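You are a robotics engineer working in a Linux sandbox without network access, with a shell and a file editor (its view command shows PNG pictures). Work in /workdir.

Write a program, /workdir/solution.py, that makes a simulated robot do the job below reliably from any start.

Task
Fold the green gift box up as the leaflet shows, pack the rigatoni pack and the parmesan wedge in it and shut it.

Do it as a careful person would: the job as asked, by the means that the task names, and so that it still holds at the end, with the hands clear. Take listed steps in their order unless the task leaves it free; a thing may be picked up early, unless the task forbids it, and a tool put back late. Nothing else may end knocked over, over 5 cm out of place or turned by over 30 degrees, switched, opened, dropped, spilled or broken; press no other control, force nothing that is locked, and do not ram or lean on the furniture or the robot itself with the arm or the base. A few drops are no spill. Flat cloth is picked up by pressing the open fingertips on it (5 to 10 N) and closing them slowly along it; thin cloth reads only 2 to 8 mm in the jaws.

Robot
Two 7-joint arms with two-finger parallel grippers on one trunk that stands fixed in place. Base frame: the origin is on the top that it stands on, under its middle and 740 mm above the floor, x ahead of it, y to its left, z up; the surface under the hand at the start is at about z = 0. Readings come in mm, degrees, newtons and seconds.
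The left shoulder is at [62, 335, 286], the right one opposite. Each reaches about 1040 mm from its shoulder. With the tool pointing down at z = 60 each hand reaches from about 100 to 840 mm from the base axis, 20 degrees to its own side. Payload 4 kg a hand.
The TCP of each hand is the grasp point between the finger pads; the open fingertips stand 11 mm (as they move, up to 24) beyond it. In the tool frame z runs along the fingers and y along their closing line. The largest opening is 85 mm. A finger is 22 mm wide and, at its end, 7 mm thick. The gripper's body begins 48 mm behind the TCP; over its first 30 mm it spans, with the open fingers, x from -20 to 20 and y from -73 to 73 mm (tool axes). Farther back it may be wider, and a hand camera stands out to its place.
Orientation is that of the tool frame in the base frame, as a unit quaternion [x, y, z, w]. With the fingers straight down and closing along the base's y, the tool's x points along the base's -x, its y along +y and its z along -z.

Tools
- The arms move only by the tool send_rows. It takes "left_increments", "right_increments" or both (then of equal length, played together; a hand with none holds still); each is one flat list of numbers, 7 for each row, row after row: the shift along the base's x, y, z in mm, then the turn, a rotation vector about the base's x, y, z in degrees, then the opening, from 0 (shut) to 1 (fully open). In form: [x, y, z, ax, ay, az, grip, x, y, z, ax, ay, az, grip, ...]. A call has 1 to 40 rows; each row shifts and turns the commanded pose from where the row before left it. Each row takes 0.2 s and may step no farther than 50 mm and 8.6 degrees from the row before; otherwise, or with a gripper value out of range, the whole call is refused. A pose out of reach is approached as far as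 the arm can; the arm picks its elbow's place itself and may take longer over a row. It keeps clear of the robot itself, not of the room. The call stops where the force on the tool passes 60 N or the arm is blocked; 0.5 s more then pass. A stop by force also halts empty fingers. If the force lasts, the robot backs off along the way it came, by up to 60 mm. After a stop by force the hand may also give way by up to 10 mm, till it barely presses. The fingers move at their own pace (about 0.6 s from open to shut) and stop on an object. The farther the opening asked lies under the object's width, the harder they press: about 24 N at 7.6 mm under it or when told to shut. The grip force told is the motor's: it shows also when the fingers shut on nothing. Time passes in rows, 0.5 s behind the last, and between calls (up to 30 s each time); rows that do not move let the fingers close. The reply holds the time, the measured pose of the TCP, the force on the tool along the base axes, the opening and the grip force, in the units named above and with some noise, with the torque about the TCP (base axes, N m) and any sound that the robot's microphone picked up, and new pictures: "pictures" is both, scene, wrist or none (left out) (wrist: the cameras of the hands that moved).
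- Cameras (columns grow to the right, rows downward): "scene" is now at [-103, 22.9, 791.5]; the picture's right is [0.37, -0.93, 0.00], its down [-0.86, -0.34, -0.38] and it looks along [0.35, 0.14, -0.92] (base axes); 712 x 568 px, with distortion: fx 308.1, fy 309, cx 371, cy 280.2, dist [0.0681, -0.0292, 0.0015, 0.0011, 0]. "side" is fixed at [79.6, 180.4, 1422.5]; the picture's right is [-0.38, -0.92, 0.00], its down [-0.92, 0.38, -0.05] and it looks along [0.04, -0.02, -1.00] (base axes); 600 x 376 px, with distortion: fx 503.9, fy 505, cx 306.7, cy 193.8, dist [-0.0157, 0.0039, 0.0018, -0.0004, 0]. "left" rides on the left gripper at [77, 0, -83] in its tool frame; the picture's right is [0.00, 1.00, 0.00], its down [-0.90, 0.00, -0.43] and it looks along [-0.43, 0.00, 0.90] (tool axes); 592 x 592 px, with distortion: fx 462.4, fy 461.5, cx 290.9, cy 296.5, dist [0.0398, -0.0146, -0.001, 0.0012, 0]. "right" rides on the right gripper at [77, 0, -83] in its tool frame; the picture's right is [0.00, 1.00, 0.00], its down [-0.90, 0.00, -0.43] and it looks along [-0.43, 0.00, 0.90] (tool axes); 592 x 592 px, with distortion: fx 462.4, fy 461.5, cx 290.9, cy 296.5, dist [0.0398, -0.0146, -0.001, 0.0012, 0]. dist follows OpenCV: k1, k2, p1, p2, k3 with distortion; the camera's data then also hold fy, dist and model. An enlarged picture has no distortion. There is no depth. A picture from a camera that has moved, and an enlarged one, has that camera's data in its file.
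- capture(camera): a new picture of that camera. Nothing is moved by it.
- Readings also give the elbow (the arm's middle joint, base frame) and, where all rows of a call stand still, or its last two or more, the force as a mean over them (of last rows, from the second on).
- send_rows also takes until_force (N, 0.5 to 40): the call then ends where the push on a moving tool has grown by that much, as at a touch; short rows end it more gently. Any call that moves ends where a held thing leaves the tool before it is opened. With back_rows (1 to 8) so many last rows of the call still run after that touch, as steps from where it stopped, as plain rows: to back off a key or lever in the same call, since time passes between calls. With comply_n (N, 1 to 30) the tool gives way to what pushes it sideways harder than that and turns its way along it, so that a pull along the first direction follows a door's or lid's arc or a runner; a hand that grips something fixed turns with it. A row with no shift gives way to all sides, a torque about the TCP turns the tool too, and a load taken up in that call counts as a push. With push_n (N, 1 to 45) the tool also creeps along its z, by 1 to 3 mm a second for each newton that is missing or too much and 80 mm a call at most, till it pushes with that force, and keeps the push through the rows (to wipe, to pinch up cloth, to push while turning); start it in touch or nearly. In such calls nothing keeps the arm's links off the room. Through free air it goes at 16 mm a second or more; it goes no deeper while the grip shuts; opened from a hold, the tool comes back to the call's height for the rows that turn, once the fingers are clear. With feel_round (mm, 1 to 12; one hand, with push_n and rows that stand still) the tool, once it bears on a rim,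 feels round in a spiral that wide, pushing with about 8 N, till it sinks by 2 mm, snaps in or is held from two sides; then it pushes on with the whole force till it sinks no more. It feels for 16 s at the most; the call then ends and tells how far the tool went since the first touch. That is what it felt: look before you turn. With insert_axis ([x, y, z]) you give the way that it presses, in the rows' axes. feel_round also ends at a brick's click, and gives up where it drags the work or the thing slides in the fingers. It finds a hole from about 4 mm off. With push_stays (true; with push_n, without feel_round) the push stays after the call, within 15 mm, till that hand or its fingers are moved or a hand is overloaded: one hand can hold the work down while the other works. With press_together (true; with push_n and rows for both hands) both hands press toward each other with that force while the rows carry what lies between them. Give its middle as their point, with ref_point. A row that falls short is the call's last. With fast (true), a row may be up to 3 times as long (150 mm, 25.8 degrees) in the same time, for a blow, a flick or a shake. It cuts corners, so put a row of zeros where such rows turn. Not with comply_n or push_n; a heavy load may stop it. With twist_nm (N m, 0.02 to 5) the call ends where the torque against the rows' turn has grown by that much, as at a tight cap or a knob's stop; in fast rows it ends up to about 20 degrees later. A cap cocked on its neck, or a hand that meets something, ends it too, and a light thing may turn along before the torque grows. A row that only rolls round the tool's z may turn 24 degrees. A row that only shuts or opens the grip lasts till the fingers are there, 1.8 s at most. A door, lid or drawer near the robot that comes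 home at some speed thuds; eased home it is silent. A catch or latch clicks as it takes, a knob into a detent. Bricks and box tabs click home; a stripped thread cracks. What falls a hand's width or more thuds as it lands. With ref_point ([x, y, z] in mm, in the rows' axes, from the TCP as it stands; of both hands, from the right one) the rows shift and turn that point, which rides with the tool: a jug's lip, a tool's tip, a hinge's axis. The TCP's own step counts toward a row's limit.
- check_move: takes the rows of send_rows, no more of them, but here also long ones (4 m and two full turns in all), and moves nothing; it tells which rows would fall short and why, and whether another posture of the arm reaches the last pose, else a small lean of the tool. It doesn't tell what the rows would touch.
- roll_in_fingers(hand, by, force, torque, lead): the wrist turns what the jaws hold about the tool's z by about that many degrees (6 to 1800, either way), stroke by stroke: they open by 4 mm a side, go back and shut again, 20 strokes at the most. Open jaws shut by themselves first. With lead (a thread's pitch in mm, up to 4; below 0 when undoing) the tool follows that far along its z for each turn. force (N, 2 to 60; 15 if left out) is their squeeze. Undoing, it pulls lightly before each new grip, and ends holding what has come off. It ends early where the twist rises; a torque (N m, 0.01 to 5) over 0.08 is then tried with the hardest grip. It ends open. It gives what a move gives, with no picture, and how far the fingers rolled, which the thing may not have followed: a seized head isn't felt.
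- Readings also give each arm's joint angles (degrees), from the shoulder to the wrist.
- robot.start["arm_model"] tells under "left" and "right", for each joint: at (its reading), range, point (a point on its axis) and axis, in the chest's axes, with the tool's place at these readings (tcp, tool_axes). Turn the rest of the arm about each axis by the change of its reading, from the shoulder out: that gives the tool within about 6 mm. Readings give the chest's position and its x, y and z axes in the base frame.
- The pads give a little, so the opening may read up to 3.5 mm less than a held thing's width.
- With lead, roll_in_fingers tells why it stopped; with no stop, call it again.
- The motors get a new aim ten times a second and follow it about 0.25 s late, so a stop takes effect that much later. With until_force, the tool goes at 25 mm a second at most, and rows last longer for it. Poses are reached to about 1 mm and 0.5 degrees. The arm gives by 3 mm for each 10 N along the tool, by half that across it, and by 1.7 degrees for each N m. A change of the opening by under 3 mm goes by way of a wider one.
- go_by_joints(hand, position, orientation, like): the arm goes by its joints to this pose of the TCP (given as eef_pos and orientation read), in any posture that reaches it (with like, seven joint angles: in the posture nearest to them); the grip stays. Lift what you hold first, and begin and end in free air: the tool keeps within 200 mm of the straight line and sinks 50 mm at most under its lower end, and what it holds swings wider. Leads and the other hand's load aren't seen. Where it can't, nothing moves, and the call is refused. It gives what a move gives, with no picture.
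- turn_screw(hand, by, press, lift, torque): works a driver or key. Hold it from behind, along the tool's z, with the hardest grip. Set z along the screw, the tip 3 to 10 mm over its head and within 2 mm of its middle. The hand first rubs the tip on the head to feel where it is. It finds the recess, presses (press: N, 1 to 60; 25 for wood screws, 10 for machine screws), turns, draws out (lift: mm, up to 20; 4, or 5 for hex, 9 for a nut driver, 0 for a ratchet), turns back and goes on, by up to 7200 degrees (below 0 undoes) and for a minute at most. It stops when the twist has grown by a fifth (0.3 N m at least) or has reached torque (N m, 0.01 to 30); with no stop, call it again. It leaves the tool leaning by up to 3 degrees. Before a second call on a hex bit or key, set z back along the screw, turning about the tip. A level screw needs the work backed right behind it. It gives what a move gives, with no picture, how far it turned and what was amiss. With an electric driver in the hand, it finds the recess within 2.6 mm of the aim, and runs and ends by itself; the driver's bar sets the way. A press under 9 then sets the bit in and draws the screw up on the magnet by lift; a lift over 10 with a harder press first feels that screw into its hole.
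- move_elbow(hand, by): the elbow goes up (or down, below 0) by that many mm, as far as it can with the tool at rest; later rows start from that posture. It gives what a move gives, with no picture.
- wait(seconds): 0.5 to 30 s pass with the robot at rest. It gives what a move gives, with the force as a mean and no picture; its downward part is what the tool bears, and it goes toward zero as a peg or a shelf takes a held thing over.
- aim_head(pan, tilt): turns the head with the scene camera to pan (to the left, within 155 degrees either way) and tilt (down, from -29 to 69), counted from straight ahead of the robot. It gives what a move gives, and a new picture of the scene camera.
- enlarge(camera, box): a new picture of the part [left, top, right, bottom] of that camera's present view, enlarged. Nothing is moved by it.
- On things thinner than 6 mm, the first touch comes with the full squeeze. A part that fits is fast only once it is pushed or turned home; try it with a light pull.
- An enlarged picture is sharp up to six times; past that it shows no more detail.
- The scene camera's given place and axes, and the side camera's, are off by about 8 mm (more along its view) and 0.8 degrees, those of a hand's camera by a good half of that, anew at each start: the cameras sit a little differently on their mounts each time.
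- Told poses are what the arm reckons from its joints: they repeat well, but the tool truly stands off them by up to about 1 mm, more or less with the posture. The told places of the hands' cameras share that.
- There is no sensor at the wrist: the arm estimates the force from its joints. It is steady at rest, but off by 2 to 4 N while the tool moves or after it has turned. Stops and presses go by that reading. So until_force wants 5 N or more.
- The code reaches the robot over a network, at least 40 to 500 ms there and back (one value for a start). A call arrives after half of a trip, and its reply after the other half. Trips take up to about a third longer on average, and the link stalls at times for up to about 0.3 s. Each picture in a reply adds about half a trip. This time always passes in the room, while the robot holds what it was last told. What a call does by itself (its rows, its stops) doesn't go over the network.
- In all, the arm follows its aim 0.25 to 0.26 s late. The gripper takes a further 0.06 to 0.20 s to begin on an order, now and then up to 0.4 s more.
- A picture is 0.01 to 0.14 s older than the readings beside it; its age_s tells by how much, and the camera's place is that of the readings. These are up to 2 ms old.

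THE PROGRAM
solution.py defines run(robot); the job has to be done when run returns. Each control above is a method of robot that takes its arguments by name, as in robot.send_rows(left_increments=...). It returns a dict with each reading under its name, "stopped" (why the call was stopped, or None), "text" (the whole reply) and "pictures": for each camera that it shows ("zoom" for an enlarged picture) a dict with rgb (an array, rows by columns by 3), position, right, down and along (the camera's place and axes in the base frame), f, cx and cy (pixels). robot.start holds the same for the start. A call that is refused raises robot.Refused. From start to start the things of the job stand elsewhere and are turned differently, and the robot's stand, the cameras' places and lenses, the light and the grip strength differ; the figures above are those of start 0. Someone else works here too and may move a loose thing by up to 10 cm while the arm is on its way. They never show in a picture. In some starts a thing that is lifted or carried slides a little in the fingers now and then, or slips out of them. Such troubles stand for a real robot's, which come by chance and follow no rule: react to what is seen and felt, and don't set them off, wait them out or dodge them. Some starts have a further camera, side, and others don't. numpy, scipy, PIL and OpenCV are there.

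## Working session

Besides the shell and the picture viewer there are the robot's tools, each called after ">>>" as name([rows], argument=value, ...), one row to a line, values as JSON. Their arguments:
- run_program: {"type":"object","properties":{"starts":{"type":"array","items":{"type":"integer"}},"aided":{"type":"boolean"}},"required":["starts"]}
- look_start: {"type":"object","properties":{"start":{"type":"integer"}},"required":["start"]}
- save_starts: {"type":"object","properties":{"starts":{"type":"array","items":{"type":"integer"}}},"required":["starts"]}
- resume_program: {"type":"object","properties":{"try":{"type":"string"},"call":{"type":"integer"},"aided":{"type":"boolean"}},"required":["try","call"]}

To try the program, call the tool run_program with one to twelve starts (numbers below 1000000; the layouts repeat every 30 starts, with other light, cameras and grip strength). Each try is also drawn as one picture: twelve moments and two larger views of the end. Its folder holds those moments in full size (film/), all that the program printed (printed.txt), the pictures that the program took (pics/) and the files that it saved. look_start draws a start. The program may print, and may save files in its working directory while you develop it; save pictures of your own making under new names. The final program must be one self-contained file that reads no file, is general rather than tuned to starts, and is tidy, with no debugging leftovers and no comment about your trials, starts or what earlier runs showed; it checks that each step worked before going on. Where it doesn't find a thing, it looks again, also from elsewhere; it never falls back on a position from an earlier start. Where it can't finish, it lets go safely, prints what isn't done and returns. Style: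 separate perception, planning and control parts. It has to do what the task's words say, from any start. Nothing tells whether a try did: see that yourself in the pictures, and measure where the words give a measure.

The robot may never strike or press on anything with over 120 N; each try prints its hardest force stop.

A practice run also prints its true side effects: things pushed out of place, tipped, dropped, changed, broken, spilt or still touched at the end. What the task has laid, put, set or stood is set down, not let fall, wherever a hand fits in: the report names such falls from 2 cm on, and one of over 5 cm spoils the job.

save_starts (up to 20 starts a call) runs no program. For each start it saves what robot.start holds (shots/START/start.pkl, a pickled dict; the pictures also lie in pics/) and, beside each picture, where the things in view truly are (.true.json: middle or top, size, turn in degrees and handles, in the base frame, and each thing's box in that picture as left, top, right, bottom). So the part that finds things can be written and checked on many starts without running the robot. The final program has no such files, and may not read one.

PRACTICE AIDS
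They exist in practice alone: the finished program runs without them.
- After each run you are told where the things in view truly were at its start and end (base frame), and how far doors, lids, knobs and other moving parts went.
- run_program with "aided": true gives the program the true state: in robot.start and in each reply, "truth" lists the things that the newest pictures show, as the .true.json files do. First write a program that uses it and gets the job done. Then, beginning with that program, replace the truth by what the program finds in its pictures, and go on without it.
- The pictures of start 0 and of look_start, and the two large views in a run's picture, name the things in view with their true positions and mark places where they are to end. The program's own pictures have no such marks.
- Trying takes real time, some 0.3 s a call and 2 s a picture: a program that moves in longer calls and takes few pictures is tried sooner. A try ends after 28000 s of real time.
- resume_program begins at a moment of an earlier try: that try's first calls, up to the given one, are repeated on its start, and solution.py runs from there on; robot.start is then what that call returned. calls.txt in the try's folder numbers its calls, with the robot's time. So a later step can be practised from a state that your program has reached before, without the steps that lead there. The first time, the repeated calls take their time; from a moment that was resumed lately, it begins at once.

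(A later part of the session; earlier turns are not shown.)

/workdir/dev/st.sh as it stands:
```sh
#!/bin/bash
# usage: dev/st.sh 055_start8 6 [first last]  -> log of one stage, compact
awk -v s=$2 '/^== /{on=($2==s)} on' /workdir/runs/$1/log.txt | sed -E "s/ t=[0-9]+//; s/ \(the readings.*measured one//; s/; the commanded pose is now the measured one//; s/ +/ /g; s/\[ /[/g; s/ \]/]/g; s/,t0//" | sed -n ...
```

View /workdir/runs/055_start9/film.png

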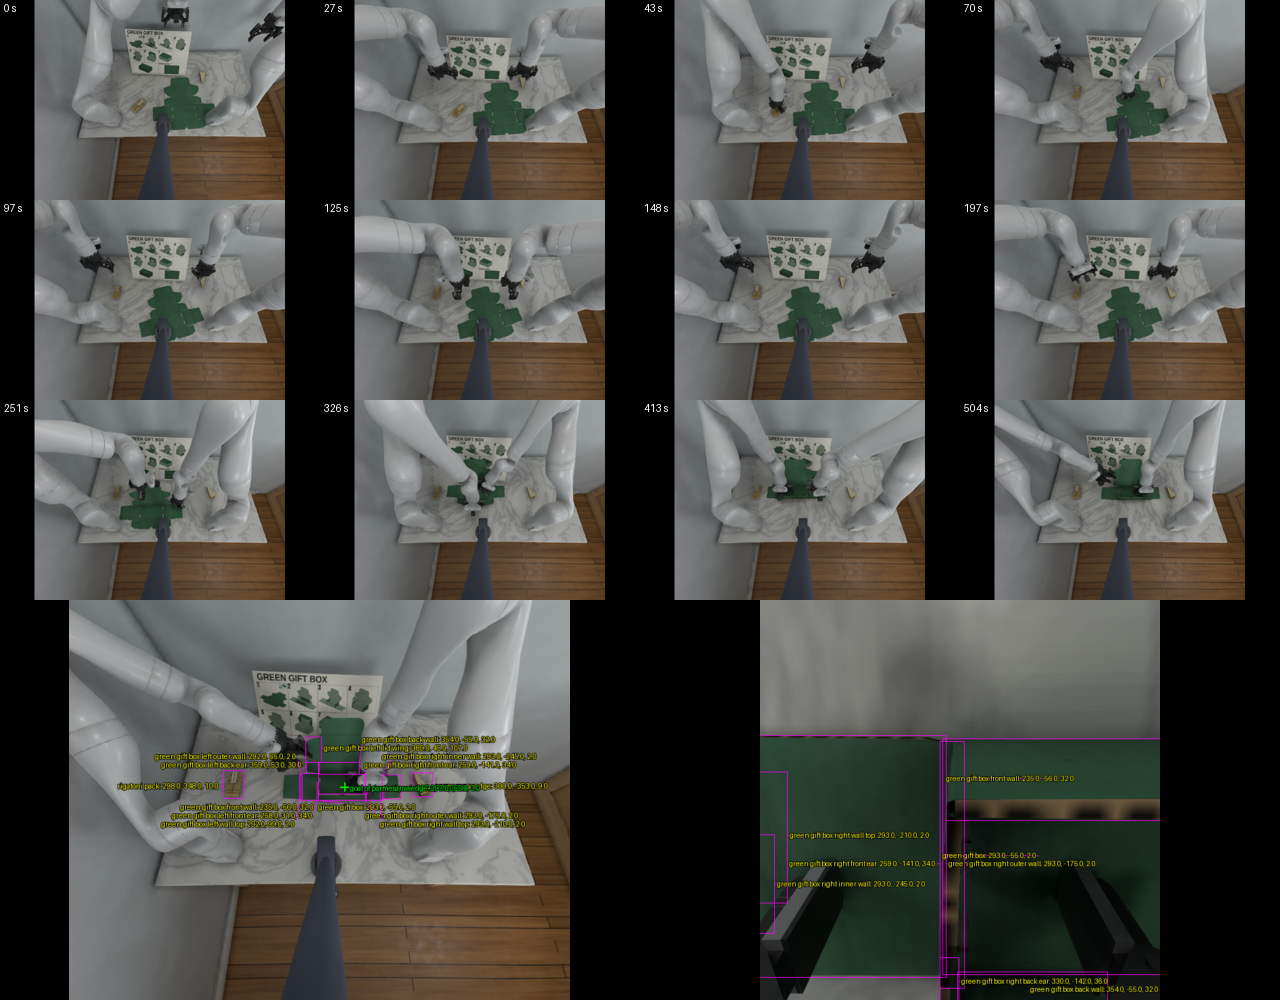

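```bash
cd /workdir; W=150 dev/st.sh 055_start20 17 12 50 | sed -E 's/\|l e=[^|]*//; s/ q=\[[^]]*\]//'; echo; W=150 dev/st.sh 055_start21 17 14 40 | sed -E 's/\|l e=[^|]*//; s/ q=\[[^]]*\]//'; echo;  W=150 dev/st.sh 055_start14 17 18 42 | sed -E 's/\|l e=[^|]*//; s/ q=\[[^]]*\]//'
```

```text
 LOOK 43 call 498 true 284.4 -2.0 1.6 err -1.3 -0.1 -0.4 share 0.85
wall top | 284.2,-2.1,1.5 
 LOOK 44 call 504 true 284.2 -2.1 1.5 err -1.1 -0.5 -0.2 share 0.88
hook start |r e=[-0.3 -0.1 0.4] F=[2 -2 1] w=84.8 | 284.2,-2.1,1.5 
hook (10, 26) |r e=[0.4 -0. 0.1] F=[3 -1 -1] w=85.3 | 284.0,-2.4,1.4 B86 L16 T48
hook (25, 28) |r e=[1.8 -0.4 2.] F=[5 -3 3] w=85.3 | 284.1,-2.2,1.4 B91 L21 T28
hook (40, 36) |r e=[0. 0. 0.7] F=[2 -1 1] w=85.3 | 284.1,-2.4,1.4 L39 T42
narrow |r e=[0.1 -0.1 1.] F=[1 -3 4] w=58.0 | 284.1,-2.4,1.4 
corner (43, 52, 18, 42) |r e=[0.4 -0.2 1.2] F=[0 0 1] w=55.6 | 284.1,-2.5,1.5 L41 T54
corner (45, 72, 22, 40) |r e=[-0.1 -0.3 0.6] F=[0 0 2] w=52.7 | 284.0,-3.0,2.0 L43 T73
corner (48, 92, 30, 38) |r e=[0.1 0. 0.7] F=[0 0 2] w=51.2 | 284.0,-3.0,2.0 L46 T92
corner (52, 112, 40, 36) |r e=[-1.5 0.1 0.8] F=[-2 0 3] w=43.7 | 284.0,-3.0,2.0 L52 T109
corner (60, 112, 42, 34) |r e=[-0.9 -0.1 1.5] F=[-3 0 2] w=46.0 | 284.0,-3.0,2.0 L58
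corner (69, 108, 44, 31) |r e=[1.1 0.1 9.9] F=[4 -2 21] w=52.1 | 284.0,-3.0,2.0 T105
over (70, 4, 44, 50) |r e=[0.6 -1. 1.8] F=[-1 -1 4] w=50.8 | 284.0,-3.0,2.0 L67 T78
 ! 517 send_rows stopped in row 3 (right hand): the held thing left the tool
over (70, 18, 44, 44) |r e=[-0.4 -0.2 1.] F=[1 0 2] w=44.3 | 284.0,-3.0,2.0 L69 T60
press 82 |r e=[-0.4 0.5 0.8] F=[1 0 3] w=30.0 | 284.0,-3.0,1.0 L81 T54
press 88 |r e=[0.1 0.8 2.6] F=[-1 -1 10] w=26.5 | 284.0,-3.0,1.0 L86 T24
press 90 |r e=[-0.6 0.8 4.9] F=[-1 -2 14] w=26.9 | 284.0,-3.0,1.0 L88 T7
press 90 |r e=[0.2 0.7 6.] F=[-2 -2 17] w=26.9 | 284.0,-3.0,1.0 T-10
off |r e=[-0.6 -0.2 -0.3] F=[0 0 1] w=26.5 | 285.0,-3.0,1.0 L81 T-4
 ! 526 send_rows stopped in row 3 (left hand): the held thing left the tool
 LID 45 call 531 B 90/91 L 57/56 T -2/-4
 LOOK 46 call 533 true 285.0 -3.0 1.3 err -2.1 0.1 -0.0 share 0.69
TROUBLE the lid is not shut |r e=[0.5 0.3 -0.1] F=[1 0 1] w=26.5 q=[26 -3 -2 123 0 60 
 LOOK 47 call 540 true 285.0 -3.0 1.3 err -0.8 0.3 0.1 share 0.81 L 117/56 T 90/-4
 LID 48 call 544 B 90/91 L 57/56 T -3/-4
 LOOK 49 call 546 true 285.0 -3.0 1.3 err -1.9 0.1 0.1 share 0.64
wall top | 284.9,-3.0,1.2 
 LOOK 50 call 552 true 284.9 -3.0 1.2 err -1.6 -0.6 -0.1 share 0.77
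 ! 554 send_rows stopped in row 15 (left hand): the held thing left the tool
pushed back |r e=[0.1 0.3 0.1] F=[1 -1 4] w=30.4 | 317.6,-11.0,26.6 L-49 T8
 LID 51 call 562
TROUBLE the lid is not to be seen |r e=[-0.4 0.2 -0.2] F=[3 0 0] w=30.4 q=[3 -7 -1 1
 LOOK 52 call 571 true 326.8 -22.6 31.5 err -1.0 0.1 -0.1 share 0.82 L -6/-7 T 0/2
 ! 574 send_rows left hand out of reach, approached as far as the arm can: row 9 (row 9: joint 4 at its end (1 is at the shoulder); short by 8.0 mm an
TROUBLE left hand out of reach, approached as far as the arm can: row 9 (row 9: joint 4 at its end (1 is at the shoulder); short by 8.0 mm and 5.0 deg
FAILED

 LOOK 37 call 450 true 300.9 -2.3 0.5 err 0.5 -1.5 -0.8 share 0.83
hook start |r e=[0. 0. 0.9] F=[-2 2 -1] w=85.1 | 300.9,-2.3,0.5 
hook (10, 26) |r e=[0.8 -0.6 0.] F=[3 2 -1] w=85.1 | 301.0,-2.3,0.6 B87 L14 T46
hook (25, 28) |r e=[4.3 -1.3 3.1] F=[10 -2 4] w=85.7 | 299.9,-2.3,-0.3 B91 L18 T14
hook (40, 36) |r e=[0.4 -0.5 0.9] F=[0 0 2] w=85.7 | 299.9,-2.6,-0.2 L37 T17
narrow |r e=[0.4 -0.2 0.5] F=[0 1 2] w=58.0 | 299.9,-2.6,-0.2 
corner (43, 52, 18, 42) |r e=[-0.1 -0.2 0.7] F=[0 2 0] w=57.2 | 300.0,-2.8,-0.0 L41 T53
corner (45, 72, 22, 40) |r e=[-0.3 -0.4 1.6] F=[-1 0 2] w=54.0 | 300.0,-2.8,-0.0 T74
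corner (48, 92, 30, 38) |r e=[-0.8 -0.4 0.9] F=[0 0 2] w=50.4 | 300.0,-3.0,0.0 L45 T94
 ! 459 send_rows stopped in row 3 (right hand): the held thing left the tool
corner (52, 112, 40, 36) |r e=[-0.7 -0.2 0.] F=[-3 -1 4] w=46.0 | 301.0,-3.0,0.0 L50 T112
corner (60, 112, 42, 34) |r e=[-0.3 -0.1 1.] F=[-3 1 5] w=46.7 | 301.0,-3.0,0.0 L56
corner (69, 108, 44, 31) |r e=[-0.5 0.1 0.9] F=[-2 0 5] w=50.0 | 301.0,-3.0,0.0 L65 T106
over (70, 4, 44, 50) |r e=[2.8 0.4 0.5] F=[3 2 2] w=51.7 | 301.0,-3.0,0.0 T105
over (70, 18, 44, 44) |r e=[1.3 0.2 3.5] F=[-3 -1 11] w=47.7 | 301.0,-3.0,0.0 
press 82 |r e=[2.1 0.5 10.] F=[-6 -2 20] w=47.7 | 301.0,-3.0,0.0 L78 T96
press 88 |r e=[-2.6 0.2 3.4] F=[-6 0 7] w=45.6 | 301.0,-3.0,0.0 L90 T88
press 90 |r e=[-2.8 0.3 6.3] F=[-9 0 14] w=45.2 | 302.0,-3.0,0.0 L92 T87
 ! 468 send_rows stopped in row 1 (right hand): the held thing left the tool
press 90 |r e=[1.8 0.7 2.9] F=[2 -2 10] w=26.8 | 302.0,-3.0,0.0 L98 T81
off |r e=[-0.9 0.2 -0.9] F=[0 0 0] w=25.6 | 302.0,-3.0,0.0 
 ! 473 send_rows stopped in row 3 (left hand): the held thing left the tool
 LID 38 call 477 B 83/85 L 126/98 T 75/81
 LOOK 39 call 479 true 301.6 -3.4 0.3 err 1.2 -0.7 -0.3 share 0.77
 LOOK 40 call 481 true 301.6 -3.4 0.3 err 1.2 -0.7 -0.3 share 0.79
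later |r e=[-0.6 -0.2 0.1] F=[0 0 -1] w=25.6 | 301.6,-3.4,0.3 B85 rI96
DONE

hook (10, 26) |r e=[-0.3 -0.3 0.4] F=[5 2 -1] w=85.2 | 300.1,-1.4,-0.6 L16
hook (25, 28) |r e=[0.4 -0.1 0.9] F=[6 0 2] w=85.2 | 300.1,-1.4,-0.6 B90 L26 T46
hook (40, 36) |r e=[0.4 -0.2 0.4] F=[7 2 4] w=85.2 | 300.0,-1.4,-0.6 B91 L38
narrow |r e=[0.3 0.4 0.4] F=[2 2 5] w=58.5 | 300.0,-1.4,-0.6 
corner (43, 52, 18, 42) |r e=[0.3 0. 1.] F=[3 2 3] w=56.8 | 300.1,-1.6,-0.6 L41 T53
corner (45, 72, 22, 40) |r e=[0.1 -0.1 0.7] F=[0 2 2] w=52.9 | 300.1,-1.6,-0.6 L43 T72
corner (48, 92, 30, 38) |r e=[-0.3 -0.1 0.4] F=[-2 1 4] w=47.9 | 300.0,-2.0,-1.0 L47 T91
corner (52, 112, 40, 36) |r e=[-0.7 -0.1 1.2] F=[-3 1 5] w=45.6 | 300.0,-2.0,-1.0 L51 T109
corner (60, 112, 42, 34) |r e=[0.6 0.1 1.5] F=[-2 0 9] w=44.0 | 300.0,-2.0,-1.0 L57 T113
corner (69, 108, 44, 31) |r e=[-0.7 0.2 2.1] F=[-2 0 7] w=48.8 | 300.0,-2.0,-1.0 L65 T105
over (70, 4, 44, 50) |r e=[-0.3 -0.3 2.9] F=[1 2 1] w=63.9 | 300.0,-2.0,-1.0 L67
over (70, 18, 44, 44) |r e=[-0.2 -0.1 1.1] F=[0 2 3] w=44.0 | 300.0,-2.0,-1.0 
press 82 |r e=[-0.4 0.2 0.8] F=[0 2 5] w=29.6 | 300.0,-2.0,-1.0 L82 T96
press 88 |r e=[0.2 -0.1 0.4] F=[0 1 2] w=26.4 | 300.0,-2.0,-1.0 L89 T90
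press 90 |r e=[0.2 0.1 0.5] F=[-1 2 5] w=26.4 | 300.0,-2.0,-1.0 L93 T87
press 90 |r e=[0.9 0.2 3.1] F=[-1 0 10] w=26.4 | 300.0,-2.0,-1.0 
off |r e=[-0.2 0.2 0.6] F=[0 2 1] w=26.4 | 301.0,-2.0,-1.0 
 ! 419 send_rows stopped in row 3 (left hand): the held thing left the tool
 LID 36 call 423 B 88/90 L 125/93 T 75/87
 LOOK 37 call 425 true 301.0 -2.0 -0.6 err -0.7 -0.3 -0.4 share 0.81
 LOOK 38 call 427 true 301.0 -2.0 -0.6 err -0.7 -0.3 -0.4 share 0.78
later |r e=[0.4 -0.2 -0.7] F=[1 0 2] w=26.4 | 301.0,-2.0,-0.6 B90
DONE
```

```bash
cd /workdir && wc -l src/*.py dev/*.py
```

```text
   188 src/control.py
    23 src/head.py
   346 src/job.py
   133 src/model.py
   219 src/plan.py
   332 src/sight.py
   410 src/steps.py
    14 dev/cam.py
    49 dev/cloud.py
   105 dev/dry.py
    14 dev/geo.py
    32 dev/kin.py
    13 dev/layouts.py
    16 dev/lib.py
    14 dev/mont.py
    14 dev/overview.py
    15 dev/t1.py
    12 dev/t2.py
     7 dev/t3.py
   150 dev/truth.py
   100 dev/xlib.py
  2206 total
```

```bash
cd /workdir && cat src/head.py src/control.py
```

```text
"""Folds the green gift box as its leaflet shows, packs the rigatoni and the parmesan and shuts it."""
import re
from collections import namedtuple
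from contextlib import suppress
from itertools import product

import cv2
import numpy as np
from scipy.ndimage import map_coordinates
from scipy.optimize import least_squares
from scipy.spatial.transform import Rotation


def wrapped(degrees):
    return (degrees + 180.0) % 360.0 - 180.0


def sind(degrees):
    return np.sin(np.radians(degrees))


def cosd(degrees):
    return np.cos(np.radians(degrees))
# ---------------------------------------------------------------------------------------------
# Control: hand poses, rows, touch
# ---------------------------------------------------------------------------------------------
# A hand pose is the vector [x, y, z, lean_x, lean_y, facing, gap]: the middle between the ends of
# the fingers, the degrees by which the wrist leans toward +x and +y, the heading of the hand's
# camera (counted on without wrapping, so that the wrist never turns through its stop) and the
# opening in mm.
LEFT, RIGHT = 1, -1
HAND = {LEFT: "left", RIGHT: "right"}
FULL_GAP = 85.0
HALF_PAD = 11.0
WRIST_TO_TIP = 333.0


class Trouble(Exception):
    """A step that did not work out."""


def shoulder(side):
    return np.array([62.0, side * 335.0, 286.0])


def finger_reach(gap):
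    """How far the ends of the fingers stand beyond the TCP."""
    return np.sqrt(57.15 ** 2 - (gap / 2 - 5.3) ** 2) - 33.2


def tool_axes(pose):
    lean = Rotation.from_rotvec([-pose[4], pose[3], 0.0], degrees=True)
    return (lean * Rotation.from_euler("z", pose[5], degrees=True)).as_matrix() @ np.diag([1.0, -1.0, -1.0])


def tcp_of(pose):
    return pose[:3] - tool_axes(pose)[:, 2] * finger_reach(pose[6])


def hand_pose(x, y, z, lean_x=0.0, lean_y=0.0, facing=0.0, gap=0.0):
    return np.array([x, y, z, lean_x, lean_y, facing, gap], float)


def shifted(pose, x=0.0, y=0.0, z=0.0):
    return pose + hand_pose(x, y, z)


def at_height(pose, z):
    return shifted(pose, z=z - pose[2])


def with_gap(pose, gap):
    return np.append(pose[:6], gap)


def withdrawn(pose, by):
    """The pose drawn back along the fingers."""
    return shifted(pose, *(-by * tool_axes(pose)[:, 2]))


def opened(pose, gap):
    """The pose with another opening and the wrist where it was."""
    return withdrawn(with_gap(pose, gap), finger_reach(pose[6]) - finger_reach(gap))


def wrist_of(pose):
    return withdrawn(pose, WRIST_TO_TIP)[:3]


def azimuth(side, pose):
    """The heading from the shoulder to the wrist. The last joint stands at its difference to the facing."""
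    x, y = (wrist_of(pose) - shoulder(side))[:2]
    return np.degrees(np.arctan2(y, x))


def posture(side, pose):
    """About the joint angles for an upright hand at this pose, with the elbow up."""
    heading = azimuth(side, pose)
    return [-side * heading, 8.0, 0.0, 127.0, 0.0, 45.0, side * (heading - pose[5])]


class Hands:
    """Moves both hands along lists of poses and keeps track of what they were last told."""

    def __init__(self, robot):
        self.robot = robot
        self.reply = robot.start
        self.clicks = 0
        self.aim = {side: self.measured(side, self._facing_by_joints(side)) for side in HAND}

    def _facing_by_joints(self, side):
        x, y = self.read(side, "eef_pos")[:2] - shoulder(side)[:2]
        return np.degrees(np.arctan2(y, x)) - side * self.read(side, "joint angles")[6]

    def read(self, side, name):
        return np.array(self.reply[f"{HAND[side]}_{name}"], float)

    def force(self, side):
        return self.read(side, "contact_force")

    def width(self, side):
        return float(self.read(side, "grip_width"))

    def astray(self, side):
        """Whether the arm has left the posture with the elbow up and the wrist unwound."""
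        return np.abs(self.read(side, "joint angles") - posture(side, self.aim[side]))[[2, 4, 6]].max() > 20.0

    def give(self, side):
        """How far the fingers stand off their aim, which tells what pushes on them."""
        return (self.measured(side) - self.aim[side])[:3]

    def measured(self, side, facing_near=None):
        axes = Rotation.from_quat(self.read(side, "orientation")).as_matrix()
        gap = float(np.clip(self.read(side, "grip_width"), 0.0, FULL_GAP))
        back = -axes[:, 2]
        lean = back[:2] / max(np.hypot(*back[:2]), 1e-9) * np.degrees(np.arccos(np.clip(back[2], -1, 1)))
        camera = Rotation.from_rotvec([lean[1], -lean[0], 0.0], degrees=True).apply(axes[:, 0])
        near = self.aim[side][5] if facing_near is None else facing_near
        facing = near + wrapped(np.degrees(np.arctan2(camera[1], camera[0])) - near)
        return hand_pose(*(self.read(side, "eef_pos") + axes[:, 2] * finger_reach(gap)), *lean, facing, gap)

    def move(self, paths, step=45.0, turn=8.0, carrying=False, **options):
        """Plays the paths {side: pose or list of poses} together, pose by pose."""
        todo = self._subdivided(paths, step, turn)
        while len(next(iter(todo.values()))):
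            rows = {f"{HAND[side]}_increments": self._rows([self.aim[side], *line[:40]]) for side, line in todo.items()}
            self.reply = self.robot.send_rows(**rows, **options)
            lines = self.reply["text"].splitlines()
            self.clicks += sum(line.count("click") for line in lines if line.startswith("heard"))
            self.aim |= {side: line[:40][-1] for side, line in todo.items()}
            stop = self.reply["stopped"]
            if not stop:
                todo = {side: line[40:] for side, line in todo.items()}
                self._check_reach(lines, todo)
                continue
            aims = {side: [aim] for side, aim in self.aim.items()}
            self.aim = {side: with_gap(self.measured(side), aim[6]) for side, aim in self.aim.items()}
            if carrying or "left the tool" not in stop:
                raise Trouble(stop)
            row = int(re.search(r"row (\d+)", stop).group(1))
            todo = self._subdivided(aims | {side: line[row - 1:] for side, line in todo.items()}, step, turn)

    def _check_reach(self, lines, sides):
        for line in lines:
            if "out of reach" in line:
                self.aim |= {side: with_gap(self.measured(side), self.aim[side][6]) for side in sides}
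                raise Trouble(line)

    def _subdivided(self, paths, step, turn):
        """The paths from the present aim on, with one pose for each row."""
        paths = {side: np.atleast_2d(path) for side, path in paths.items()}
        lines = {side: [self.aim[side]] for side in paths}
        for i in range(max(len(path) for path in paths.values())):
            legs = {side: (lines[side][-1], path[min(i, len(path) - 1)]) for side, path in paths.items()}
            count = max(self._rows_needed(a, b, step, turn) for a, b in legs.values())
            for side, (a, b) in legs.items():
                lines[side] += [a + (b - a) * k / count for k in range(1, count + 1)]
        return {side: line[1:] for side, line in lines.items()}

    @staticmethod
    def _rows_needed(a, b, step, turn):
        angle = np.hypot(*(b - a)[3:5]) + abs(b[5] - a[5])
        way = np.linalg.norm((b - a)[:3]) + 0.42 * np.hypot(*(b - a)[3:5]) + 0.2 * abs(b[6] - a[6])
        return max(1, int(np.ceil(way / step - 1e-6)), int(np.ceil(angle / turn - 1e-6)))

    @staticmethod
    def _rows(poses):
        rows = []
        for a, b in zip(poses, poses[1:]):
            turn = Rotation.from_matrix(tool_axes(b) @ tool_axes(a).T).as_rotvec(degrees=True)
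            rows += [*(tcp_of(b) - tcp_of(a)), *turn, np.clip(b[6] / FULL_GAP, 0.0, 1.0)]
        return [round(float(value), 4) for value in rows]

    def wait(self, seconds):
        self.reply = self.robot.wait(seconds=float(seconds))

    def go_by_joints(self, side, pose):
        """Goes through free air to the pose, into a posture with the elbow up and the wrist unwound."""
        pose = with_gap(pose, self.aim[side][6])
        for _ in range(3):
            self.reply = self.robot.go_by_joints(hand=HAND[side], position=tcp_of(pose).tolist(), like=posture(side, pose),
                                                 orientation=Rotation.from_matrix(tool_axes(pose)).as_quat().tolist())
            self.aim[side] = pose
            if self.reply["stopped"]:
                self.aim = {side: with_gap(self.measured(side, self._facing_by_joints(side)), self.aim[side][6]) for side in HAND}
                raise Trouble(self.reply["stopped"])
            if not self.astray(side):
                return
            log('   ASTRAY', side, self.read(side, "joint angles"), np.array(posture(side, pose)))  # dev
```

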